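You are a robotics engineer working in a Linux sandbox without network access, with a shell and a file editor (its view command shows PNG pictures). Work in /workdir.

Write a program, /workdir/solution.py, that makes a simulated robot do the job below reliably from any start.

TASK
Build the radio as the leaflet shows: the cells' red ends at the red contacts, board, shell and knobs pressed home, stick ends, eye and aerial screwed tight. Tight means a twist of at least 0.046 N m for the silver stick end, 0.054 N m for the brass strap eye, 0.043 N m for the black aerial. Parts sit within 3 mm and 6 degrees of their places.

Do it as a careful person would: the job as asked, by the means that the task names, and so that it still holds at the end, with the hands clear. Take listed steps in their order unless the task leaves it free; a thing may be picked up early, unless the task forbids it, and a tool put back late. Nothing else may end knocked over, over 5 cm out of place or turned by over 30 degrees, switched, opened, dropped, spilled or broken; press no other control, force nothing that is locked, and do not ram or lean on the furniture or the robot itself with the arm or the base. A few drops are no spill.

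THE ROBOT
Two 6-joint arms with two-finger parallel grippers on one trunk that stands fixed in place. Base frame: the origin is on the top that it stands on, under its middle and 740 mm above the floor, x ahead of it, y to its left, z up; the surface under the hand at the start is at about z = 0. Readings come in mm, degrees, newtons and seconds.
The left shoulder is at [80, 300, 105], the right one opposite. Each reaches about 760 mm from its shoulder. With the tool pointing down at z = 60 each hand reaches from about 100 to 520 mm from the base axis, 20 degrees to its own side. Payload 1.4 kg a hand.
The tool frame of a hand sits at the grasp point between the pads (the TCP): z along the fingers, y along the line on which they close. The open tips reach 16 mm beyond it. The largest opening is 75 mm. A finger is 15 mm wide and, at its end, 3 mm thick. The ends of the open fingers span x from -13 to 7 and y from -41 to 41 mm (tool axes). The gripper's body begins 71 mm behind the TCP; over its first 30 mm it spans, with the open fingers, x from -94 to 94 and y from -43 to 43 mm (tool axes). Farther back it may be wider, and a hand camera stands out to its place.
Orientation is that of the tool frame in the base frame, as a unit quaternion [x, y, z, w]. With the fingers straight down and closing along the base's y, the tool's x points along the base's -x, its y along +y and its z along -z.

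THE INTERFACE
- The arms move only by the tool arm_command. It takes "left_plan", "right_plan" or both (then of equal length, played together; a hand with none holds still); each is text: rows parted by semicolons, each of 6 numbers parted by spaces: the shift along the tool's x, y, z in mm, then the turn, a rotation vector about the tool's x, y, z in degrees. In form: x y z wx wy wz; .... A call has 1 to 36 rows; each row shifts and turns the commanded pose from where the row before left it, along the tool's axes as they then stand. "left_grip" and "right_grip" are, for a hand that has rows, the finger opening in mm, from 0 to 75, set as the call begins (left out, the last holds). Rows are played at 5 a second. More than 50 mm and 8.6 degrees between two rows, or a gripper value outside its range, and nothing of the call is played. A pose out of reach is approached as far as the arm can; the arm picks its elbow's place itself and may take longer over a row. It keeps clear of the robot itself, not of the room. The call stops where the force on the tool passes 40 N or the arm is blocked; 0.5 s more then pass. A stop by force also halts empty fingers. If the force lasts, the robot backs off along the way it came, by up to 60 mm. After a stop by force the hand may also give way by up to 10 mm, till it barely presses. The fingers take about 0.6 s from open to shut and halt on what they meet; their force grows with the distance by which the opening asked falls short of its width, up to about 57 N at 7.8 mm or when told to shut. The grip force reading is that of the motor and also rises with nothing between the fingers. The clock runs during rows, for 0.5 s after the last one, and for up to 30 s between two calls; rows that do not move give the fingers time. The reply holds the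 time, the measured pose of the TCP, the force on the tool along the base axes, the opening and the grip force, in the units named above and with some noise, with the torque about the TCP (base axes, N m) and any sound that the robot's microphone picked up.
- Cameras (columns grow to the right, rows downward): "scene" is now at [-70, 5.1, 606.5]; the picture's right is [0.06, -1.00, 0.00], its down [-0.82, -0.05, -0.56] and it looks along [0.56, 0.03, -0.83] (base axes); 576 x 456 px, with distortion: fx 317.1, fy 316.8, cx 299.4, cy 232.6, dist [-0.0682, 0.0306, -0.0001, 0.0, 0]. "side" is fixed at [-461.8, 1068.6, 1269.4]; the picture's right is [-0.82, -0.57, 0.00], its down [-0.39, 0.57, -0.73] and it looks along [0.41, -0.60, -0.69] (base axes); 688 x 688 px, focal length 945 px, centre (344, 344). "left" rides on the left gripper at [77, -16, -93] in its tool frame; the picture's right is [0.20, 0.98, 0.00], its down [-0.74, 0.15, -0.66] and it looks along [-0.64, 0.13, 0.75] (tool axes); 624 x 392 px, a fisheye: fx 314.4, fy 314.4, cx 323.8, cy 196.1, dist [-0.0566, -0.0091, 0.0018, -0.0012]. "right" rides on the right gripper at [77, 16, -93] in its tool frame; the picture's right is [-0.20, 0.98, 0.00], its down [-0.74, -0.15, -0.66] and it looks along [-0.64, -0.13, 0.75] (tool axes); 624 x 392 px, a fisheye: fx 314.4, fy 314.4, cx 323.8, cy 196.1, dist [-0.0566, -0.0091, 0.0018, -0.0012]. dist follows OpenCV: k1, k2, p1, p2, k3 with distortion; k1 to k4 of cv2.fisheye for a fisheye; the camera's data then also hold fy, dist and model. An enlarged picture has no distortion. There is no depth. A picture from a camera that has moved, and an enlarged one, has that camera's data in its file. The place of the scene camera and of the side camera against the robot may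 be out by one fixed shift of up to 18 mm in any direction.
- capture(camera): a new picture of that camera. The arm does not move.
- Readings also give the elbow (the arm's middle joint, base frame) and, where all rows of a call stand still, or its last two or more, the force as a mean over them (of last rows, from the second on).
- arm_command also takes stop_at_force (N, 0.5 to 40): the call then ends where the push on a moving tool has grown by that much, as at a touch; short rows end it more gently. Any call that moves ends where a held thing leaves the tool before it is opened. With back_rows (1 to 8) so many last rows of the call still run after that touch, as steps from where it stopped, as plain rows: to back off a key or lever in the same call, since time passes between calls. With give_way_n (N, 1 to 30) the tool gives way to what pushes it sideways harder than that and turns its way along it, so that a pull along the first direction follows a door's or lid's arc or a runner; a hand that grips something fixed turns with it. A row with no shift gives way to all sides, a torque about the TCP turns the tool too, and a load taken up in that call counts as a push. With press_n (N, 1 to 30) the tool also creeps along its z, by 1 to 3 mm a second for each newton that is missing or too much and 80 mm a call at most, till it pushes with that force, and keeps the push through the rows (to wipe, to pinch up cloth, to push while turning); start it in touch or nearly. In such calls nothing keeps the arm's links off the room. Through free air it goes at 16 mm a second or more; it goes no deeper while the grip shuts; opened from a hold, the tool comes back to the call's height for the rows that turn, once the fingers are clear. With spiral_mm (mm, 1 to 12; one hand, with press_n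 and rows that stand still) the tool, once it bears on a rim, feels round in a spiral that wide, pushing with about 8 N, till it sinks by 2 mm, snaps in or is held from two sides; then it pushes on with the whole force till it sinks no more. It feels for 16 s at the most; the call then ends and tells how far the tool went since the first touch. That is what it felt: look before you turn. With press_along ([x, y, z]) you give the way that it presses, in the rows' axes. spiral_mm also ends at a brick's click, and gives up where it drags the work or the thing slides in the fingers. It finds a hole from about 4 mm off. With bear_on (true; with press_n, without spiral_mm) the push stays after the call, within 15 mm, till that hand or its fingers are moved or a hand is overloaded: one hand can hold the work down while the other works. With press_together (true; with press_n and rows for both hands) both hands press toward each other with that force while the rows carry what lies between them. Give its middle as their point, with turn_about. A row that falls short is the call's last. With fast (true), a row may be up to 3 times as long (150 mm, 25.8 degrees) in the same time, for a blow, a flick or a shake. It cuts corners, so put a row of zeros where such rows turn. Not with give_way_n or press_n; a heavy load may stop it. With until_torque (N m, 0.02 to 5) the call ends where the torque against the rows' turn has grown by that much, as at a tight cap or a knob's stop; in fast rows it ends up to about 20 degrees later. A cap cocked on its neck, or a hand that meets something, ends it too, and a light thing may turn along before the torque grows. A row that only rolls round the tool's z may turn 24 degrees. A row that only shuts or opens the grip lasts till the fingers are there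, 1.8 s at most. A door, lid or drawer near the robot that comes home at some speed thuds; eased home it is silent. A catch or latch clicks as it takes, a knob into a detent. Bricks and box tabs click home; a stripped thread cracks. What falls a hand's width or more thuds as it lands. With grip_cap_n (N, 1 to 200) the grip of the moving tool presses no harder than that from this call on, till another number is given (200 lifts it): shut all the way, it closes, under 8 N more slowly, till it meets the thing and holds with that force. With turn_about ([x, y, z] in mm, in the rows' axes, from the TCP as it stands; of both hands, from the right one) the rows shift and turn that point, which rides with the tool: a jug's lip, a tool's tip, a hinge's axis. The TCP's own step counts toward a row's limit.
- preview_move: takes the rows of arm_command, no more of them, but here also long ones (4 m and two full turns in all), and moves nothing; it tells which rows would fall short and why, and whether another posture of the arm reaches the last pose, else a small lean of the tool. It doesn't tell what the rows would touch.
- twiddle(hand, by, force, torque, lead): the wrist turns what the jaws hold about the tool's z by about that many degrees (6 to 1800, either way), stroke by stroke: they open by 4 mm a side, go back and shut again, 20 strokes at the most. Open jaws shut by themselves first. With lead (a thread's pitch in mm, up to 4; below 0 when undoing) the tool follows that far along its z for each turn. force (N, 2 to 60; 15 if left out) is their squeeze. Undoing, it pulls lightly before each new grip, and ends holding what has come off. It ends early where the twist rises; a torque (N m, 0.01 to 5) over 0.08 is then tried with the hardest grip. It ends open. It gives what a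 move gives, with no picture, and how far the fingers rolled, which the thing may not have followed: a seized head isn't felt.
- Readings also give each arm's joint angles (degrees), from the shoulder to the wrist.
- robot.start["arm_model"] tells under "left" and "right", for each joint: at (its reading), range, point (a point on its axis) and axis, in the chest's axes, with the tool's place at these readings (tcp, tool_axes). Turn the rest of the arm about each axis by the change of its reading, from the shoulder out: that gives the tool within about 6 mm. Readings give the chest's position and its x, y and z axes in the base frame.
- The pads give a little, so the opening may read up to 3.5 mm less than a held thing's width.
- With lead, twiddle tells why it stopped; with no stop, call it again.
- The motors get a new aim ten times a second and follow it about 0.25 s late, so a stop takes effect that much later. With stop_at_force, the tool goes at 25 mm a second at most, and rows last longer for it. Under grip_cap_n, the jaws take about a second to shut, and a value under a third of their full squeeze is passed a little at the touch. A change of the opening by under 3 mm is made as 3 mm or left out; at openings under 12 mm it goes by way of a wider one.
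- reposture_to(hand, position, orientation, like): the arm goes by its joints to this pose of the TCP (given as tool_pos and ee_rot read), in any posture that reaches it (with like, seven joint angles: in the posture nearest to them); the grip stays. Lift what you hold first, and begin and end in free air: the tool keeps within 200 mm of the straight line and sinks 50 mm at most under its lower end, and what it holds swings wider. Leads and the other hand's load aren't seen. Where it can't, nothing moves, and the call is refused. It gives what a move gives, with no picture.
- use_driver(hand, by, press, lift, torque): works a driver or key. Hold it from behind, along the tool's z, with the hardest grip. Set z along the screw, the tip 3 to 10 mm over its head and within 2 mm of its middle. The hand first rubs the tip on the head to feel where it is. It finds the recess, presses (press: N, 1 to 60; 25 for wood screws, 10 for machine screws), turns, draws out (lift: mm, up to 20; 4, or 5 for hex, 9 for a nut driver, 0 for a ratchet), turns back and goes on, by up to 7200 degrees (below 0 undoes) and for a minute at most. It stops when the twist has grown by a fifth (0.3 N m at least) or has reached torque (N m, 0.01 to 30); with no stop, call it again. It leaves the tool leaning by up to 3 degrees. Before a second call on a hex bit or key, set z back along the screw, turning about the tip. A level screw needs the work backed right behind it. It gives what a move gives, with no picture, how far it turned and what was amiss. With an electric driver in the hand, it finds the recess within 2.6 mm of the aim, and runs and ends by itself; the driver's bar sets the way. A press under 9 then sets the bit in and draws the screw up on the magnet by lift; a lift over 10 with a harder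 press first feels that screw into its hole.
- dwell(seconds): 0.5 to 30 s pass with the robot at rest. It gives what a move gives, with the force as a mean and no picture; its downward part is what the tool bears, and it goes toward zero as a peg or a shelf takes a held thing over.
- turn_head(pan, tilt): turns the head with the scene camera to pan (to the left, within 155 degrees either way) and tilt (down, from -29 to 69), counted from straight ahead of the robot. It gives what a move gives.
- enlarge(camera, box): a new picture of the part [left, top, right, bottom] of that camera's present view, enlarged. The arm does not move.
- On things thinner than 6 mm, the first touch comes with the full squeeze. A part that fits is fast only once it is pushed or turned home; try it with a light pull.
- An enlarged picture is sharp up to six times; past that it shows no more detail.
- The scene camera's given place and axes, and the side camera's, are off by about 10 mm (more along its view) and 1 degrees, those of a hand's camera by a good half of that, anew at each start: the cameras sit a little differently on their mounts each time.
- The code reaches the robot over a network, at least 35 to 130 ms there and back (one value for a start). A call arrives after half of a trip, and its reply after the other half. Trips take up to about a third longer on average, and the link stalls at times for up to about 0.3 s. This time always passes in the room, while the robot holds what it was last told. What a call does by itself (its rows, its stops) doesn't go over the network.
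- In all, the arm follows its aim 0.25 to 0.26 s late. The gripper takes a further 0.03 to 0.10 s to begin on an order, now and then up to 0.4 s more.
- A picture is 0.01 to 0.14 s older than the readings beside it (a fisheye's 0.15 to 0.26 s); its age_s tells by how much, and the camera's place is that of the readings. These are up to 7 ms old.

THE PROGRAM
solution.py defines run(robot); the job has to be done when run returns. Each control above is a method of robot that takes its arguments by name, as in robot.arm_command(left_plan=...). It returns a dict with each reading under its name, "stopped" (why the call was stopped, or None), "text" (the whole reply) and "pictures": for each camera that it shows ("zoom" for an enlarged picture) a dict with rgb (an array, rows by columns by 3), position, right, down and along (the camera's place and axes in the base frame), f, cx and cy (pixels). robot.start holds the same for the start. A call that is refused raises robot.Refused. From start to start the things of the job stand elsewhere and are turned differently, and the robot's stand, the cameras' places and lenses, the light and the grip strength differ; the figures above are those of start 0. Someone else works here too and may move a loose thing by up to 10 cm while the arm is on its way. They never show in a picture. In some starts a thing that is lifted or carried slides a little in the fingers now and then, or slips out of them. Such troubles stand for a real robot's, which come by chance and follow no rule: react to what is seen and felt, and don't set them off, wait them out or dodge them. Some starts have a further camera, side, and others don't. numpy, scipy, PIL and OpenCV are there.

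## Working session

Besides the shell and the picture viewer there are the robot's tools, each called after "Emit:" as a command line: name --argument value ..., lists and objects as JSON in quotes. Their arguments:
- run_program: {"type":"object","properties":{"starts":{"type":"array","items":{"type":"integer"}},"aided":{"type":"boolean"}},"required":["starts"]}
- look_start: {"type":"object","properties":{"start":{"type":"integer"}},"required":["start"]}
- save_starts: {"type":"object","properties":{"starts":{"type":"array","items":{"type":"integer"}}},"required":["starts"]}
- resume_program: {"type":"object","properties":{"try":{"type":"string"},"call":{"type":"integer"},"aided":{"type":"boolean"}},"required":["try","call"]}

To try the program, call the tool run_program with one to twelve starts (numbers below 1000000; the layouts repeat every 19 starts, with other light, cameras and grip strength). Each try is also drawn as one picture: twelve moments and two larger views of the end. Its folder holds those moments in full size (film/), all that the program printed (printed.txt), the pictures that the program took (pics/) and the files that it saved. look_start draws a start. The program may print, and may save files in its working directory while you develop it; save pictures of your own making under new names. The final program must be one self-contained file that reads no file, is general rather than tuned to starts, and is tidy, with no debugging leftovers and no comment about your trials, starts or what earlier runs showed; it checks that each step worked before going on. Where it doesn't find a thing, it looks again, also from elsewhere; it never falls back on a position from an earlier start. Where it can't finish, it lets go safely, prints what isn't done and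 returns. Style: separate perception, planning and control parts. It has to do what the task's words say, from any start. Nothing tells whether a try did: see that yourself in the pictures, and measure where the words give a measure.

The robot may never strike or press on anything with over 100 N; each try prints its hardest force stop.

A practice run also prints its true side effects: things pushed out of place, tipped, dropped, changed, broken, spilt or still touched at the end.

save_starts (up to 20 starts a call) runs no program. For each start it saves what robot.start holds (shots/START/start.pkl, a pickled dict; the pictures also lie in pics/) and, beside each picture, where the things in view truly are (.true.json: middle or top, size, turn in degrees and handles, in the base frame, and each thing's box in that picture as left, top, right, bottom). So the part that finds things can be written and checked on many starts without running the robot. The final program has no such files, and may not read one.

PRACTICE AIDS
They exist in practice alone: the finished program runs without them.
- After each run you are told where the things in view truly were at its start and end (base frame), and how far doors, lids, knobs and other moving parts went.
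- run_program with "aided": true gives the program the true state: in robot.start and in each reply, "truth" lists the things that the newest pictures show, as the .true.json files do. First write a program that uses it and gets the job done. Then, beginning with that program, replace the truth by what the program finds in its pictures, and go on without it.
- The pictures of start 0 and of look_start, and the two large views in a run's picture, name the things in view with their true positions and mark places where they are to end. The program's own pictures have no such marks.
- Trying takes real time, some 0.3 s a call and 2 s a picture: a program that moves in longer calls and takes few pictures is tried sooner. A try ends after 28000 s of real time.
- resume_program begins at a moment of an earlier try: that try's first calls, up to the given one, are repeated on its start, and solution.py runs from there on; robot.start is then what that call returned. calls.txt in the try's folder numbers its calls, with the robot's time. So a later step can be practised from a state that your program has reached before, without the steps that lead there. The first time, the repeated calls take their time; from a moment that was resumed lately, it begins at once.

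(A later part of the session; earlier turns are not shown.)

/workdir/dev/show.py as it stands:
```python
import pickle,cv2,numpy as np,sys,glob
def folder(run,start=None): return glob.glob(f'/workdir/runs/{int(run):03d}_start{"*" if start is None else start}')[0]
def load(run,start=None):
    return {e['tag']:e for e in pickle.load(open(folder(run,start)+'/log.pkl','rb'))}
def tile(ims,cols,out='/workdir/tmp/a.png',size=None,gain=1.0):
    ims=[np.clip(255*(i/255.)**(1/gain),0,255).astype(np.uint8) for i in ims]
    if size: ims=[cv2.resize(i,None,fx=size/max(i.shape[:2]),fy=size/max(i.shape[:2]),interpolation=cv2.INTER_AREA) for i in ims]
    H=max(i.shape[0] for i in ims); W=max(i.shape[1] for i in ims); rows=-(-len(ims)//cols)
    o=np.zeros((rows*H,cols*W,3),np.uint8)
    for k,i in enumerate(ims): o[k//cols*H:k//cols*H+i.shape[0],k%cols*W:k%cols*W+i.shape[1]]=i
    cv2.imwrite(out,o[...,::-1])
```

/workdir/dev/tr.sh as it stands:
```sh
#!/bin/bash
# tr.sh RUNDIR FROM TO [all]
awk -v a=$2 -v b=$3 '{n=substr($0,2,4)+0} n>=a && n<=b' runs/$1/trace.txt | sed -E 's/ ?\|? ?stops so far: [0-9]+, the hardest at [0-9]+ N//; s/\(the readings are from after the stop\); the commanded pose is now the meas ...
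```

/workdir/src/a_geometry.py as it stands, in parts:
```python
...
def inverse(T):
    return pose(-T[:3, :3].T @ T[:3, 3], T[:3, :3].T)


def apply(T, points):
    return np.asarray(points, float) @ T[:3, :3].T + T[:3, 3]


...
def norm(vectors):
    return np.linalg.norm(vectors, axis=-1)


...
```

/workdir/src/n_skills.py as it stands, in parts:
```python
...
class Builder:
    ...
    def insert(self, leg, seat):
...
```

```bash
cd /workdir && W=220 dev/tr.sh 018_start17 50 400 | grep -v "line_up\|take \|set_down\|aim \|\] *leg\|saw" | cut -c1-210
```

```text
[ 51 122.1] true radio [315. 140. 8.] est [314.75 139.49 8. ]
[ 59 141.1] . r arm_com 1 {'grip_cap_n': 30.0, 'right_grip': 0.0} [ 307.57 -108.85 27.61] F [0.2, 0.5, 0.1] w 23.2 28.4 
[ 62 144.0] held main board 0.84 moved [-0.38 -0.23 -0.49] [ 0.22 -0.07 -0.12] vs truth [-0.2 0.2 -0.3]
[ 73 167.9] . l arm_com 1 {'grip_cap_n': 30.0, 'left_grip': 0.0} [238.58 -91.89 27.96] F [-1.3, -0.2, -0.6] w 23.2 27.9 
[ 74 169.4] insert 0
[ 76 172.9] held main board 0.68 moved [-0.05 0.3 -0.76] [0.49 0.1 0.17] vs truth [ 0.1 -1. -1.2]
[ 76 172.9] radio seen off by [-0.17 -0.7 0.07] [-0. -0.02 -0.15]
[ 78 175.2] held main board 0.52 moved [ 0.26 -0.04 -0.41] [0.07 0.15 0.05] vs truth [ 0.1 -0.4 -0.7]
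[ 78 175.2] radio seen off by [ 0.07 -0.23 0.22] [ 0. -0.03 -0.01]
[ 81 180.7] . l arm_com 5 {'stop_at_force': 8} [326.91 138.14 37.45] F [0.5, 0.4, 4.2] w 23.2 27.9 
[ 81 180.7] gap 1.0 [ 0.04 -0.98]
[ 82 183.3] . l arm_com 10 {'press_n': 25} [324.55 139.35 32.88] F [2.8, 1.0, 24.0] w 23.2 28.0 heard: snap
[ 85 187.4] radio seen off by [-0.65 -0.76 0.78] [ 0.06 0.03 -0.22]
[ 85 187.4] check main board (([ 0.04, -0.05, -0.28, -0.04, 0.02, 0.15]), (0.8298161014364369)) seat vs truth [0. 0. 0.]
[ 91 200.8] . l arm_com 1 {'grip_cap_n': 30.0, 'left_grip': 0.0} [227.46 -2.07 29.23] F [-0.3, 0.5, 1.3] w 16.9 28.5 
[ 92 202.3] insert 0
[ 94 206.7] held cell 0.57 moved [-0.62 0.52 -0.7 ] [-0.27 -0.27 0. ] vs truth [ 0.7 -0.3 -1.2]
[ 94 206.7] radio seen off by [ 0.35 0.53 -0.01] [ 0.18 -0.05 0.12]
[ 96 209.0] held cell 0.61 moved [ 0.08 0.01 -0.19] [-0.13 -0.03 -0. ] vs truth [ 0.4 0.2 -0.9]
[ 96 209.0] radio seen off by [0.15 0.48 0.14] [ 0.17 -0.05 0.06]
[ 101 218.9] . l arm_com 7 {'stop_at_force': 8} [254.26 182.86 38.72] F [0.9, -1.2, 7.5] w 16.8 27.8 
[ 101 218.9] gap -0.5 [ 0.06 -0.38]
[ 104 222.6] radio seen off by [-0. 0.4 0.53] [-0.03 -0.01 -0.01]
[ 104 222.6] check cell (([ 0.21, -0.1 , -0.07, 0.75, 0.7 , -0. ]), (0.52048865674023)) seat vs truth [ 1. -1. -5.5]
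[ 110 232.7] . l arm_com 1 {'grip_cap_n': 30.0, 'left_grip': 0.0} [300.99 -10.11 28.28] F [-0.4, 0.6, 1.4] w 17.0 27.4 
[ 111 234.1] insert 1
[ 113 236.3] held cell 0.61 moved [-1.48 0.37 -0.6 ] [-0.27 0.25 -0. ] vs truth [ 0.7 0.4 -0.6]
[ 113 236.3] radio seen off by [0.31 0.41 0.45] [ 0.07 -0.18 0.05]
[ 115 238.3] held cell 0.59 moved [ 0.07 -0.07 -0.15] [-0.14 0.01 0. ] vs truth [ 0.4 0.2 -0.4]
[ 115 238.3] radio seen off by [0.44 0.42 0.26] [ 0.03 -0.08 0.04]
[ 121 250.5] . l arm_com 6 {'stop_at_force': 8} [255.5 98.47 39.69] F [-0.5, 0.5, 4.9] w 17.0 27.6 
[ 121 250.5] gap 1.6 [ 0.44 -0.29]
[ 124 254.2] radio seen off by [-0.02 0.45 0.71] [0.05 0.09 0.01]
[ 124 254.2] check cell (([ 0.89, 0.38, -0.25, 0.19, -2.98, -0.02]), (0.5019587914979772)) seat vs truth [ 1. -1. -5.5]
[ 135 287.5] . r arm_com 1 {'grip_cap_n': 30.0, 'right_grip': 0.0} [ 444.51 -137.61 35.39] F [-0.8, 0.3, 0.8] w 25.2 27.5 
[ 138 292.9] held radio module 0.47 moved [-0.35 -0.19 -0.16] [-0.27 -0.28 -0.14] vs truth [-0.4 0.5 0.2]
[ 149 321.2] . l arm_com 1 {'grip_cap_n': 30.0, 'left_grip': 0.0} [150.65 -2.1 27.73] F [-0.4, -1.6, -0.2] w 25.2 27.0 
[ 150 322.6] insert 0
[ 152 326.4] held radio module 0.55 moved [-1.3 0.19 3.75] [0.28 3.94 0.04] vs truth [-0.4 -0.9 0.2]
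[ 152 326.4] radio seen off by [-0.13 -0.54 0.1 ] [ 0. 0.02 -0.26]
[ 154 328.7] held radio module 0.58 moved [0.06 0.01 0.01] [ 0.08 0.06 -0.12] vs truth [ 0.1 -0.5 0. ]
[ 154 328.7] radio seen off by [-0.31 -0.25 -0.12] [ 0.04 0.03 -0.2 ]
[ 156 332.4] . l arm_com 6 {'stop_at_force': 8} [369.7 139.96 43.94] F [-1.3, 0.3, 2.2] w 25.2 27.0 
[ 156 332.4] gap 0.5 [0.54 0.12]
[ 159 335.6] radio seen off by [-0.72 -0.22 0.6 ] [ 0.11 0.02 -0.21]
[ 159 335.6] check radio module (([-0.26, 0.37, 0.3 , 0.45, 1.08, 0.2 ]), (0.7175235240627112)) seat vs truth [ 0. 0. -0.4]
[ 167 358.1] . r arm_com 1 {'grip_cap_n': 30.0, 'right_grip': 0.0} [ 217.55 -260.17 38.48] F [-1.5, -0.9, 2.0] w 53.3 27.3 
[ 168 359.6] insert 0
[ 170 366.8] held display 0.6 moved [-1.6 -0.44 0.28] [ 0. 0.48 -0.15] vs truth [-0.2 -0.3 -0.4]
[ 170 366.8] radio seen off by [-0.22 -0.12 0.66] [ 0.02 0.05 -0.01]
[ 172 368.9] held display 0.63 moved [-0.06 -0.04 0.04] [-0.05 0.24 -0.12] vs truth [ 0.3 -0.4 -0.8]
[ 172 368.9] radio seen off by [ 0.26 -0.43 0.1 ] [-0.03 -0.01 -0.1 ]
[ 175 374.6] . r arm_com 5 {'stop_at_force': 8} [282.47 138.64 49.72] F [-0.5, -3.4, -1.3] w 53.3 26.6 stopped in row 5 (right hand): the force on the tool changed by as much as was asked; the commanded pose no
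[ 175 374.6] gap 6.7 [3.01 0. ]
[ 176 391.8] . r arm_com 5 {'press_n': 10, 'spiral_mm': 3} [282.74 137.29 46.57] F [-1.4, 4.2, 10.7] w 53.3 26.9 the right tool went since the first touch: [-0.2, -0.4, -0.6]
[ 176 391.8] gap 3.6
[ 179 395.0] radio seen off by [-0.95 -0.53 0.91] [-0.17 0.2 0.19]
[ 179 395.0] check display (([-0.01, 1.09, 3.39, 5.69, 0.29, 0.91]), (0.35517271171609416)) seat vs truth [ 4. 1. -3.1]
[ 187 416.8] . l arm_com 1 {'grip_cap_n': 30.0, 'left_grip': 0.0} [476.45 113.14 34.53] F [-3.5, 2.0, 0.5] w 41.5 27.8 
[ 188 418.3] insert 0
[ 190 422.8] held red gimbal 0.78 moved [-0. 0.3 -3.34] [-0.69 -0.56 0.18] vs truth [ 0.5 -0.8 0.3]
[ 190 422.8] radio seen off by [ 0.1 -1.35 0.29] [ 0.33 0.16 -0.08]
[ 192 425.1] held red gimbal 0.76 moved [ 0.26 -0.02 -0.29] [ 0.43 -0.01 0.1 ] vs truth [ 0.3 -0.5 0.3]
[ 192 425.1] radio seen off by [ 0.25 -0.92 -0.1 ] [0.15 0.25 0.02]
[ 194 428.8] . l arm_com 6 {'stop_at_force': 8} [318.38 191.94 37.5 ] F [2.3, 0.5, 5.3] w 41.5 28.3 
[ 194 428.8] gap 0.9 [-0.07 -0.23]
[ 197 432.5] radio seen off by [ 0.19 -0.91 0.55] [ 0.16 0.11 -0.05]
[ 197 432.5] check red gimbal (([ 0.24, -0.27, 0.77, 0.02, -0.41, -0.49]), (0.7981643445289498)) seat vs truth [ 0. 1. -0.4]
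[ 204 450.6] . r arm_com 1 {'grip_cap_n': 30.0, 'right_grip': 0.0} [ 462.11 -198.6 37.75] F [3.4, 0.6, 3.1] w 41.2 28.7 
[ 205 452.0] insert 0
[ 207 457.6] held blue gimbal 0.68 moved [-0.73 -0.15 -0.31] [-0.2 -0.29 -0.27] vs truth [-0.3 0.8 1.3]
[ 207 457.6] radio seen off by [-0.32 -0.7 0.83] [-0.03 0.17 0.16]
[ 209 459.7] held blue gimbal 0.66 moved [ 0.07 0.02 -0.11] [ 0. -0.12 -0.01] vs truth [0.1 0.3 0.9]
[ 209 459.7] radio seen off by [ 0.3 -0.87 0.52] [-0.03 0.19 0.11]
[ 214 469.6] . r arm_com 5 {'stop_at_force': 8} [318.59 81.81 42.37] F [3.2, 3.9, 2.8] w 41.2 28.7 stopped in row 5 (right hand): the force on the tool changed by as much as was asked; the commanded pose now li
[ 214 469.6] gap 0.5 [-0.58 0.89]
[ 217 472.5] radio seen off by [ 0.43 -1.04 0.64] [-0.04 0.12 0.06]
[ 217 472.5] check blue gimbal (([-0.14, 0.52, 0.46, -0.64, -0.21, -0.14]), (0.7862267838554436)) seat vs truth [-1. 1. -0.4]
[ 223 488.2] . r arm_com 1 {'grip_cap_n': 30.0, 'right_grip': 0.0} [ 393.19 -253.03 35.76] F [1.4, 0.6, 1.4] w 19.2 27.6 
[ 226 493.8] held switch 0.59 moved [ 0.2 -0.19 -0.13] [-0.54 0.32 -0.13] vs truth [-0.7 -0.5 0.4]
[ 237 522.6] . l arm_com 1 {'grip_cap_n': 30.0, 'left_grip': 0.0} [130.18 -91.61 26.93] F [-1.0, 4.3, -0.2] w 19.2 27.7 
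[ 238 524.0] insert 0
[ 240 531.4] held switch 0.74 moved [-0.93 0.19 -1.9 ] [-0.08 0.57 0.08] vs truth [0.4 0.4 0.7]
[ 240 531.4] radio seen off by [ 0.84 -0.23 0.32] [ 0. -0.03 0.22]
[ 242 533.6] held switch 0.7 moved [ 0.06 0. -0.07] [-0.16 0.1 0.12] vs truth [ 0.5 -1.5 0. ]
[ 242 533.6] radio seen off by [ 0.67 -1.9 0.35] [ 0.01 0.12 -0.03]
[ 244 537.1] . l arm_com 5 {'stop_at_force': 8} [370.79 208.91 38.53] F [0.9, 1.6, 5.6] w 19.2 28.6 
[ 244 537.1] gap -0.3 [-0.5 -0.73]
[ 247 540.8] radio seen off by [ 0.66 -1.59 0.83] [ 0.12 -0.04 -0.09]
[ 247 540.8] check switch (([ 0.09, 0.04, 0.62, -0.03, 0.96, 0.05]), (0.8333239006654755)) seat vs truth [0. 1. 0.1]
[ 256 562.6] . r arm_com 1 {'grip_cap_n': 30.0, 'right_grip': 0.0} [ 212.35 -149.64 35.65] F [0.5, 0.9, -0.3] w 19.2 28.1 
[ 257 564.0] insert 1
[ 259 566.7] held switch 0.54 moved [-1.14 -0.3 -1.54] [-0.61 -2.83 0.16] vs truth [-1.2 1.1 0.6]
[ 259 566.7] radio seen off by [-1.13 0.84 -0.51] [-0.2 0.3 0.5]
[ 261 569.1] held switch 0.52 moved [ 0.04 -0.01 -0.04] [ 0.05 -0.11 0.05] vs truth [-0.4 -0.1 0.9]
[ 261 569.1] radio seen off by [ 0.55 -0.74 0.07] [-0.17 0.31 0.15]
[ 263 572.9] . r arm_com 6 {'stop_at_force': 8} [372.12 60.67 40.45] F [-0.4, -0.1, 1.0] w 19.2 27.8 
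[ 263 572.9] gap 1.7 [ 0.75 -0.22]
[ 266 575.8] radio seen off by [ 0.87 -0.94 0.5 ] [-0.13 0.19 0.14]
[ 266 575.8] check switch (([0. , 0.1 , 1.07, 0.23, 1.47, 1.24]), (0.829880595001817)) seat vs truth [-1. 0. 0.1]
[ 273 596.4] . l arm_com 1 {'grip_cap_n': 30.0, 'left_grip': 0.0} [247.35 464.68 41.3 ] F [1.6, 2.5, 0.8] w 36.8 28.8 
[ 276 600.8] held front shell 0.62 moved [ 0.13 0.09 -0.8 ] [-0.13 0.04 -0.06] vs truth [ 1.1 -1. 1. ]
[ 286 620.9] . l arm_com 1 {'grip_cap_n': 30.0, 'left_grip': 0.0} [298.93 390.46 42.59] F [0.5, 0.7, -0.1] w 36.7 29.0 
[ 287 622.1] . l arm_com 4 [298.79 389.82 62.82] F [-0.1, -0.4, -1.2] w 26.6 0.2 stopped in row 4 (left hand): the held thing left the tool; the commanded pose is now the measured one stopped in row 4 (left han
```

```bash
cd /workdir && W=220 dev/tr.sh 018_start17 160 180 all | cut -c1-200; W=220 dev/tr.sh 018_start17 268 290 all | cut -c1-200; ls runs/018_start17 runs/018_start17/look | tail -80 | tr '\n' ' '
```

```text
[ 160 344.1] . l arm_com 36 [336.91 355.52 444.14] F [0.5, 0.8, -0.5] w 31.2 0.1 
[ 161 345.1] . l arm_com 2 [336.91 355.42 444.24] F [0.9, 0.1, 0.1] w 31.2 0.0 
[ 162 350.6] . r arm_com 24 {'right_grip': 75.0} [ 234.48 -256.04 80.4 ] F [-0.3, -0.1, 1.3] w 75.0 0.1 
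[ 163 350.6] saw display 0.65 [ 214.1 -261.3 23. ] up [0.02 0.01 1. ] vs truth [-2.4 0.6 1. ]
[ 163 350.6] leg right slant 15 last True cost 8.5 take [ 217. -261. 39.] put [279. 139. 42.] q [ 11. 6. 124. 68. 87. 3.]
[ 163 350.6] take display
[ 164 353.4] . r arm_com 6 {'right_grip': 64.0} [ 220.8 -261.06 62.49] F [1.4, 1.1, -0.4] w 65.0 0.0 
[ 165 355.3] . r arm_com 6 [ 218.49 -261.83 43.4 ] F [1.0, -0.2, 0.0] w 65.0 0.1 
[ 166 356.7] . r arm_com 4 [ 218.23 -260.6 39.28] F [0.5, -0.2, 1.6] w 65.0 0.1 
[ 167 358.1] . r arm_com 1 {'grip_cap_n': 30.0, 'right_grip': 0.0} [ 217.55 -260.17 38.48] F [-1.5, -0.9, 2.0] w 53.3 27.3 
[ 168 359.6] . r arm_com 4 [ 218.67 -260.16 59.19] F [-0.1, 0.4, -1.4] w 53.3 26.4 
[ 168 359.6] insert 0
[ 168 359.6] aim 0
[ 169 366.8] . r arm_com 32 [277.2 138.36 71.45] F [1.2, 2.2, -0.3] w 53.3 26.2 
[ 170 366.8] held display 0.6 moved [-1.6 -0.44 0.28] [ 0. 0.48 -0.15] vs truth [-0.2 -0.3 -0.4]
[ 170 366.8] radio seen off by [-0.22 -0.12 0.66] [ 0.02 0.05 -0.01]
[ 171 368.9] . r arm_com 5 [278.77 138.95 61.06] F [0.5, 0.9, 0.3] w 53.3 27.1 
[ 172 368.9] held display 0.63 moved [-0.06 -0.04 0.04] [-0.05 0.24 -0.12] vs truth [ 0.3 -0.4 -0.8]
[ 172 368.9] radio seen off by [ 0.26 -0.43 0.1 ] [-0.03 -0.01 -0.1 ]
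[ 173 371.0] . r arm_com 5 [280.71 138.69 54.48] F [0.7, -0.8, 0.1] w 53.3 26.4 
[ 174 373.0] . r arm_com 7 [279.73 138.46 51.57] F [0.9, 1.7, 0.6] w 53.3 26.6 
[ 175 374.6] . r arm_com 5 {'stop_at_force': 8} [282.47 138.64 49.72] F [-0.5, -3.4, -1.3] w 53.3 26.6 stopped in row 5 (right hand): the force on the tool changed by as much as was asked; the command
[ 175 374.6] gap 6.7 [3.01 0. ]
[ 176 391.8] . r arm_com 5 {'press_n': 10, 'spiral_mm': 3} [282.74 137.29 46.57] F [-1.4, 4.2, 10.7] w 53.3 26.9 the right tool went since the first touch: [-0.2, -0.4, -0.6]
[ 176 391.8] gap 3.6
[ 177 393.1] . r arm_com 1 {'right_grip': 59.0} [277.43 135.19 38.83] F [-1.2, -3.3, 2.1] w 59.4 0.8 
[ 178 395.0] . r arm_com 6 [263.16 132.24 75.79] F [0.0, 1.5, -1.9] w 59.3 0.1 
[ 179 395.0] radio seen off by [-0.95 -0.53 0.91] [-0.17 0.2 0.19]
[ 179 395.0] check display (([-0.01, 1.09, 3.39, 5.69, 0.29, 0.91]), (0.35517271171609416)) seat vs truth [ 4. 1. -3.1]
[ 179 395.0] line_up red gimbal 0
[ 179 395.0] leg left slant 0 last True cost 4.2 take [475. 114. 36.] put [319. 194. 40.] q [ 19. 40. 72. 68. 89. 104.]
[ 180 403.6] . r arm_com 36 [ 369.14 -262.13 350.1 ] F [0.3, 0.7, 1.6] w 59.3 0.0 
[ 268 588.7] . l arm_com 17 {'left_grip': 61.5} [251.31 466.5 89.19] F [0.5, -1.3, 0.7] w 61.2 0.0 
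[ 269 588.7] saw front shell 0.6 [296.1 431.1 20.9] up [-0. 0. 1.] vs truth [-0.4 -0.3 -0.1]
[ 269 588.7] leg left slant 0 last False cost 12.8 take [248. 465. 42.] put [299. 390. 42.] q [-44. 8. 116. 56. 90. 10.]
[ 269 588.7] take front shell
[ 270 591.8] . l arm_com 6 {'left_grip': 47.5} [246.74 463.15 65.72] F [-0.1, -0.3, 0.4] w 47.2 0.0 
[ 271 593.6] . l arm_com 6 [247.82 465.4 46.48] F [-1.1, -0.3, 0.9] w 47.2 0.1 
[ 272 595.0] . l arm_com 4 [247.36 464.88 41.8 ] F [0.4, -0.2, 1.7] w 47.2 0.1 
[ 273 596.4] . l arm_com 1 {'grip_cap_n': 30.0, 'left_grip': 0.0} [247.35 464.68 41.3 ] F [1.6, 2.5, 0.8] w 36.8 28.8 
[ 274 597.9] . l arm_com 4 [247.66 465.9 61.51] F [0.4, 0.3, -2.8] w 36.8 28.8 
[ 274 597.9] set_down
[ 275 600.8] . l arm_com 11 [295.96 391.18 64.13] F [0.9, 1.2, -0.9] w 36.8 29.3 
[ 276 600.8] held front shell 0.62 moved [ 0.13 0.09 -0.8 ] [-0.13 0.04 -0.06] vs truth [ 1.1 -1. 1. ]
[ 277 603.0] . l arm_com 6 [298.89 389.44 45.67] F [0.5, 0.5, 0.0] w 36.8 28.7 
[ 278 604.5] . l arm_com 4 [298.93 390.5 41.78] F [-0.2, -0.8, 0.2] w 36.8 28.8 
[ 279 605.5] . l arm_com 1 {'left_grip': 42.5} [299.52 390.01 41.58] F [-0.1, 1.0, 0.1] w 42.8 0.1 
[ 280 607.4] . l arm_com 6 {'left_grip': 47.5} [300.64 390.33 85.37] F [-0.1, 0.2, -1.2] w 47.8 0.0 
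[ 280 607.4] line_up front shell 0
[ 280 607.4] leg left slant 0 last True cost 1.1 take [299. 391. 42.] put [256. 139. 54.] q [-12. 2. 123. 56. 90. -73.]
[ 281 614.0] . l arm_com 29 {'left_grip': 61.5} [299.13 391.04 87.74] F [-1.0, 0.3, 0.0] w 61.8 0.1 
[ 282 614.0] saw front shell 0.69 [349.5 420.1 21.5] up [-0. -0. 1.] vs truth [-0. -0.6 0.5]
[ 282 614.0] leg left slant 0 last True cost -2.4 take [298. 391. 43.] put [256. 139. 54.] q [-12. 2. 123. 56. 90. -73.]
[ 282 614.0] take front shell
[ 283 616.4] . l arm_com 6 {'left_grip': 47.5} [296.66 390.31 67.2 ] F [-0.2, -0.1, 1.4] w 47.8 0.1 
[ 284 618.2] . l arm_com 6 [298.01 391.05 47.08] F [0.6, -1.1, 0.9] w 47.8 0.2 
[ 285 619.6] . l arm_com 4 [298.13 389.68 42.89] F [0.7, -0.1, -0.1] w 47.8 0.0 
[ 286 620.9] . l arm_com 1 {'grip_cap_n': 30.0, 'left_grip': 0.0} [298.93 390.46 42.59] F [0.5, 0.7, -0.1] w 36.7 29.0 
[ 287 622.1] . l arm_com 4 [298.79 389.82 62.82] F [-0.1, -0.4, -1.2] w 26.6 0.2 stopped in row 4 (left hand): the held thing left the tool; the commanded pose is now the measured one stopped in row 4
[ 287 622.1] SETBACK take the left arm stopped short: stopped in row 4 (left hand): the held thing left the tool; the commanded pose is now the measured one
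calls.txt film film.png keep look pics printed.txt solution.py start.pkl state trace.txt  runs/018_start17/look: 0003_001.jpg 0004_002.jpg 0011_003.jpg 0011_004.jpg 0013_005.jpg 0016_006.jpg 0018_007.jpg 0020_008.jpg 0022_009.jpg 0024_010.jpg 0026_011.jpg 0034_012.jpg 0034_013.jpg 0036_014.jpg 0038_015.jpg 0040_016.jpg 0042_017.jpg 0044_018.jpg 0046_019.jpg 0048_020.jpg 0053_021.jpg 0055_022.jpg 0062_023.jpg 0069_024.jpg 0076_025.jpg 0078_026.jpg 0085_027.jpg 0087_028.jpg 0094_029.jpg 0096_030.jpg 0104_031.jpg 0106_032.jpg 0113_033.jpg 0115_034.jpg 0124_035.jpg 0127_036.jpg 0138_037.jpg 0145_038.jpg 0152_039.jpg 0154_040.jpg 0159_041.jpg 0163_042.jpg 0170_043.jpg 0172_044.jpg 0179_045.jpg 0183_046.jpg 0190_047.jpg 0192_048.jpg 0197_049.jpg 0200_050.jpg 0207_051.jpg 0209_052.jpg 0217_053.jpg 0219_054.jpg 0226_055.jpg 0233_056.jpg 0240_057.jpg 0242_058.jpg 0247_059.jpg 0250_060.jpg 0252_061.jpg 0259_062.jpg 0261_063.jpg 0266_064.jpg 0269_065.jpg 0276_066.jpg 0282_067.jpg 
```

```bash
cd /workdir && cat > dev/lk.py <<'E'
import sys,glob,cv2,numpy as np
sys.path.insert(0,'/workdir/dev')
from show import tile
run=sys.argv[1]; cols=int(sys.argv[2]); size=int(sys.argv[3]); ims=[]
for a in sys.argv[4:]:
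    r=run
    if ':' in a: r,a=a.split(':')
    lo,hi=(a.split('-')*2)[:2]
    for f in sorted(glob.glob(f'/workdir/runs/{r}/look/*.jpg')):
        if int(lo)<=int(f.split('/')[-1][:4])<=int(hi): ims.append(cv2.imread(f)[...,::-1])
tile(ims,cols,size=size); print(len(ims))
E
python dev/lk.py 018_start17 3 500 104 124 159 172 179 282
```

```text
6
```

View /workdir/tmp/a.png

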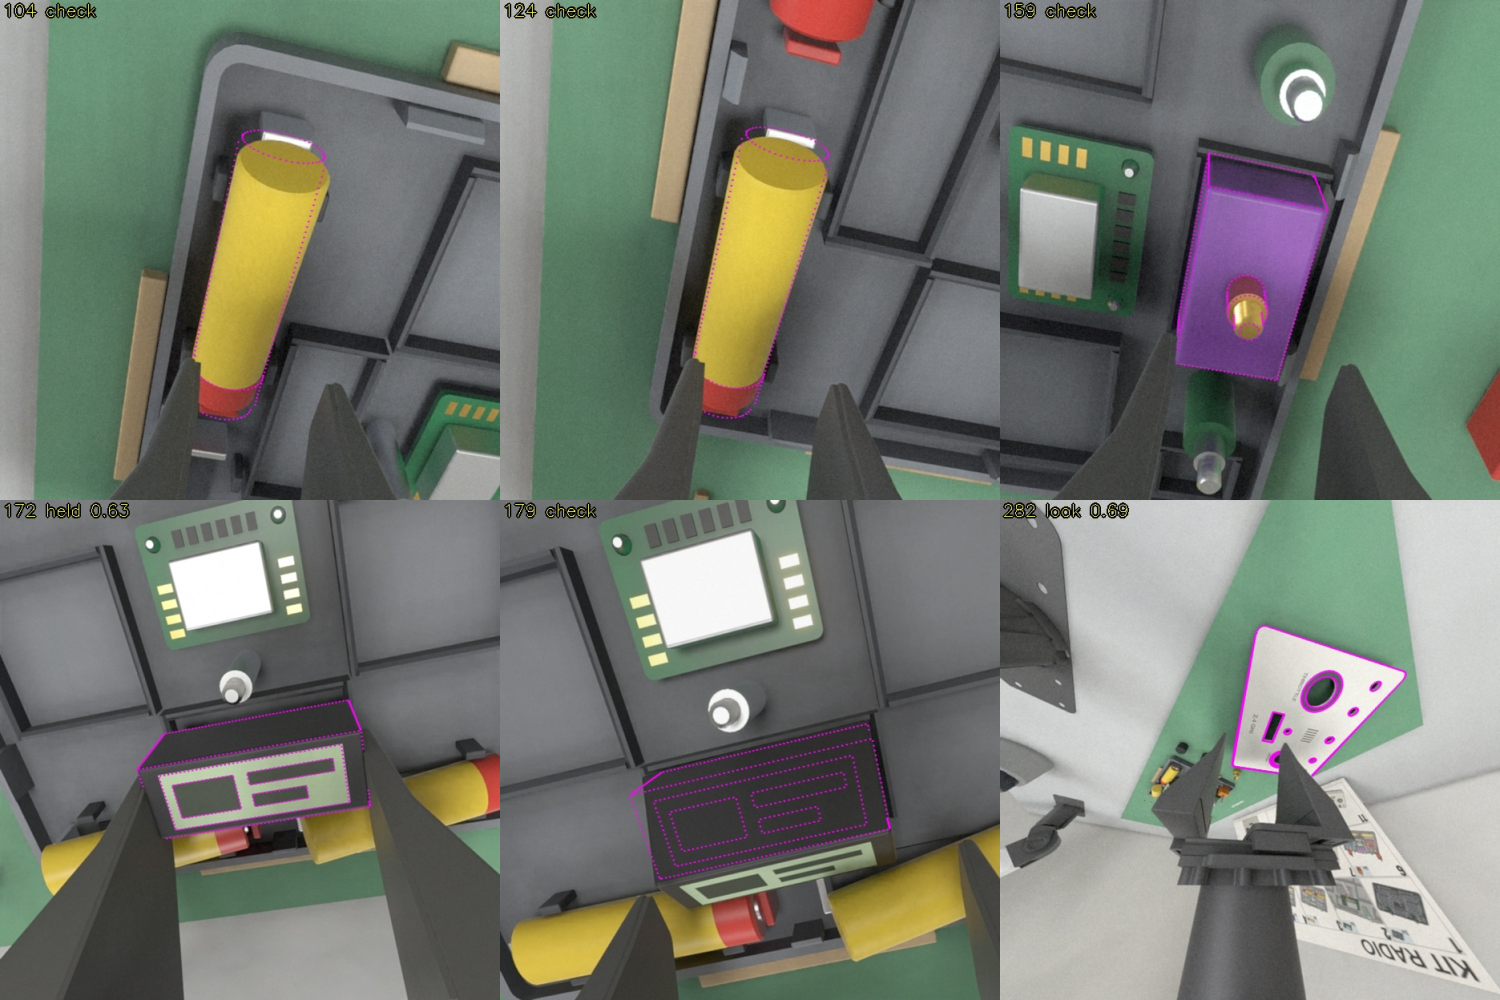

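```bash
cd /workdir && for s in 2 8; do grep -n "check cell\|gap" runs/018_start$s/trace.txt | sed 's/np.float64//; s/array//; s/  */ /g' | cut -c1-190 | head -7; done; cat > tmp/c1.py <<'E'
from lib import *
import glob
for run in ('018_start2','018_start8','018_start17','014_start0','014_start11'):
    last=None
    for f in sorted(glob.glob(f'/workdir/runs/{run}/keep/*.pkl')):
        d=pickle.load(open(f,'rb'))
        r=d.get('radio')
        if r is None or not d['truth']: continue
        c=[(tuple(np.round(apply(inverse(r),t['centre']),1)),t['yaw'],t['tilt']) for t in d['truth'] if 'cell' in t['name'] and norm(apply(inverse(r),t['centre'])[:2])<100]
        if c and str(c)!=last: print(run,d['n'],d['tag'],d.get('kind'),str(c).replace('np.float64','')); last=str(c)
E
PYTHONPATH=dev python tmp/c1.py | cut -c1-200 | awk 'NR<70'
```

```text
112:[ 80 180.2] gap 1.2 [0.5 0.15]
164:[ 113 240.9] gap -0.4 [ 1.22 -0.17]
168:[ 116 243.7] check cell (([ 0.53, 0.34, -0.19, -0.09, -1.49, -0.01]), (0.5481947342831686)) seat vs truth [ 1. -1. -5.5]
194:[ 131 266.2] gap 0.1 [ 0.04 -0.4 ]
198:[ 134 269.0] check cell (([-0.27, -0.14, -0.26, 0.34, 2.12, 0.01]), (0.5079278996339509)) seat vs truth [ 1. -1. -5.5]
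228:[ 153 309.5] gap 1.5 [0.98 0.58]
262:[ 175 348.2] gap 7.4 [-0.49 -0.92]
113:[ 81 202.2] gap 0.9 [-0.33 -0.36]
142:[ 98 230.0] gap -1.2 [ 0.01 -1.2 ]
146:[ 101 232.7] check cell (([-1.27, 0.1 , -0.02, 0. , -0.52, 0. ]), (0.8814515250098399)) seat vs truth [0. 0. 0.5]
170:[ 114 252.2] gap -1.5 [0.39 0.05]
174:[ 117 255.0] check cell (([ 1.58, -0.4 , -0.23, -0.14, -0.18, 0. ]), (0.8666717530412112)) seat vs truth [ 1. -1. 0.5]
222:[ 147 326.3] gap 0.2 [0.44 0.08]
276:[ 182 407.5] gap 0.1 [-0.03 -0.16]Traceback (most recent call last):
  File "/workdir/tmp/c1.py", line 1, in <module>
    from lib import *
  File "/workdir/dev/lib.py", line 3, in <module>
    for _f in sorted(glob.glob('/workdir/src/*.py')): exec(compile(open(_f).read(),_f,'exec'))
                                                      ~~~~^^^^^^^^^^^^^^^^^^^^^^^^^^^^^^^^^^^^
  File "/workdir/src/a_geometry.py", line 18, in <module>
    import cv2
ModuleNotFoundError: No module named 'cv2'
```

```bash
cd /workdir && echo $PYTHONPATH; PYTHONPATH=$PYTHONPATH:dev python tmp/c1.py | cut -c1-200 | awk 'NR<70'; python dev/lk.py 018_start8 3 500 96 101 117 018_start2:108 018_start2:116 018_start2:134
```

```text
018_start2 106 held cell [(((-44.3), (-56.6), (53.0)), -89.0, 7)]
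018_start2 108 held cell [(((-46.3), (-58.6), (35.0)), -90.0, 7)]
018_start2 116 check cell [(((-45.3), (-57.6), (20.0)), -90.0, 16)]
018_start2 125 held cell [(((-45.3), (-57.6), (20.0)), -90.0, 16), (((38.7), (-57.9), (52.0)), -90.0, 2)]
018_start2 127 held cell [(((-45.3), (-57.6), (20.0)), -90.0, 16), (((39.7), (-56.9), (37.0)), -90.0, 2)]
018_start2 134 check cell [(((-45.3), (-57.6), (20.0)), -90.0, 16), (((38.7), (-56.9), (20.0)), -89.0, 16)]
018_start2 179 check display [(((-44.3), (-57.6), (20.0)), -90.0, 16), (((38.7), (-56.9), (20.0)), -89.0, 16)]
018_start2 265 held front shell [(((-43.3), (-57.6), (19.0)), -90.0, 15), (((38.7), (-56.9), (20.0)), -89.0, 16)]
018_start2 275 check front shell [(((-44.3), (-57.6), (19.0)), -90.0, 15), (((38.7), (-56.9), (20.0)), -89.0, 16)]
018_start2 282 check front shell [(((-45.3), (-56.6), (14.0)), -90.0, 9), (((38.7), (-56.9), (14.0)), -90.0, 9)]
018_start2 322 check strap eye [(((-45.3), (-57.6), (14.0)), -90.0, 9), (((38.7), (-56.9), (14.0)), -90.0, 9)]
018_start2 359 check knob [(((-45.3), (-57.6), (14.0)), -90.0, 9), (((39.7), (-56.9), (14.0)), -90.0, 9)]
018_start2 415 check stick end [(((-45.3), (-57.6), (14.0)), -90.0, 9), (((38.7), (-56.9), (14.0)), -90.0, 9)]
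018_start8 94 held cell [(((-39.4), (-63.3), (51.0)), -90.0, 9)]
018_start8 96 held cell [(((-41.4), (-61.3), (37.0)), -90.0, 9)]
018_start8 101 check cell [(((-40.4), (-61.3), (14.0)), -90.0, 9)]
018_start8 110 held cell [(((-40.4), (-61.3), (14.0)), -90.0, 9), (((44.6), (-64.3), (51.0)), -90.0, 1)]
018_start8 112 held cell [(((-40.4), (-61.3), (14.0)), -90.0, 9), (((42.6), (-62.3), (37.0)), -90.0, 1)]
018_start8 117 check cell [(((-40.4), (-61.3), (14.0)), -90.0, 9), (((42.6), (-62.3), (14.0)), -90.0, 1)]
018_start8 185 check display [(((-40.4), (-61.3), (14.0)), -90.0, 9), (((43.6), (-62.3), (14.0)), -90.0, 1)]
018_start8 234 check blue gimbal [(((-40.4), (-61.3), (14.0)), -90.0, 9), (((42.6), (-62.3), (14.0)), -90.0, 1)]
018_start8 267 check switch [(((-40.4), (-61.3), (14.0)), -90.0, 9), (((43.6), (-62.3), (14.0)), -90.0, 1)]
018_start8 284 check switch [(((-40.4), (-61.3), (14.0)), -90.0, 9), (((42.6), (-62.3), (14.0)), -90.0, 1)]
018_start8 300 check front shell [(((-40.4), (-62.3), (14.0)), -90.0, 9), (((43.6), (-62.3), (14.0)), -90.0, 2)]
018_start8 307 check front shell [(((-40.4), (-61.3), (14.0)), -90.0, 9), (((42.6), (-62.3), (14.0)), -90.0, 2)]
018_start8 361 check strap eye [(((-39.4), (-62.3), (14.0)), -90.0, 9), (((43.6), (-62.3), (14.0)), -90.0, 2)]
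018_start8 380 check knob [(((-40.4), (-62.3), (14.0)), -90.0, 9), (((43.6), (-62.3), (14.0)), -90.0, 2)]
018_start17 94 held cell [(((-43.8), (-60.6), (54.0)), -90.0, 9)]
018_start17 96 held cell [(((-44.8), (-59.6), (35.0)), -90.0, 8)]
018_start17 104 check cell [(((-43.8), (-60.6), (20.0)), -90.0, 15)]
018_start17 113 held cell [(((-43.8), (-60.6), (20.0)), -90.0, 15), (((41.2), (-60.9), (49.0)), -90.0, 2)]
018_start17 115 held cell [(((-43.8), (-60.6), (20.0)), -90.0, 15), (((41.2), (-60.9), (39.0)), -90.0, 2)]
018_start17 124 check cell [(((-43.8), (-60.6), (20.0)), -90.0, 15), (((40.2), (-60.9), (20.0)), -88.0, 16)]
018_start17 138 held radio module [(((-43.8), (-60.6), (20.0)), -90.0, 16), (((40.2), (-60.9), (20.0)), -88.0, 16)]
018_start17 179 check display [(((-42.8), (-59.6), (14.0)), -90.0, 9), (((42.2), (-61.9), (19.0)), -83.0, 15)]
014_start0 102 held cell [(((-40.6), (-64.0), (54.0)), -90.0, 9)]
014_start0 106 held cell [(((-43.6), (-61.0), (35.0)), -90.0, 9)]
014_start0 113 check cell [(((-42.6), (-61.0), (14.0)), -91.0, 9)]
014_start0 145 held cell [(((-42.6), (-61.0), (14.0)), -91.0, 9), (((40.4), (-61.7), (53.0)), -90.0, 26)]
014_start0 148 held cell [(((-42.6), (-61.0), (14.0)), -91.0, 9), (((40.4), (-61.7), (36.0)), -90.0, 27)]
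014_start0 155 check cell [(((-42.6), (-61.0), (14.0)), -91.0, 9), (((40.4), (-61.7), (14.0)), -90.0, 32)]
014_start0 201 check display [(((-42.6), (-61.0), (14.0)), -91.0, 9), (((40.4), (-61.7), (14.0)), -90.0, 31)]
014_start11 100 held cell [(((-45.4), (-55.0), (52.0)), -90.0, 2)]
014_start11 105 held cell [(((-44.4), (-57.0), (35.0)), -90.0, 2)]
014_start11 112 check cell [(((-43.4), (-58.0), (14.0)), -90.0, 7)]
014_start11 123 held cell [(((-43.4), (-58.0), (14.0)), -90.0, 7), (((38.7), (-58.2), (52.0)), -90.0, 2)]
014_start11 128 held cell [(((-43.4), (-58.0), (14.0)), -90.0, 7), (((39.6), (-57.1), (36.0)), -90.0, 2)]
014_start11 135 check cell [(((-43.4), (-58.0), (14.0)), -90.0, 7), (((39.6), (-57.1), (14.0)), -90.0, 2)]
6
```

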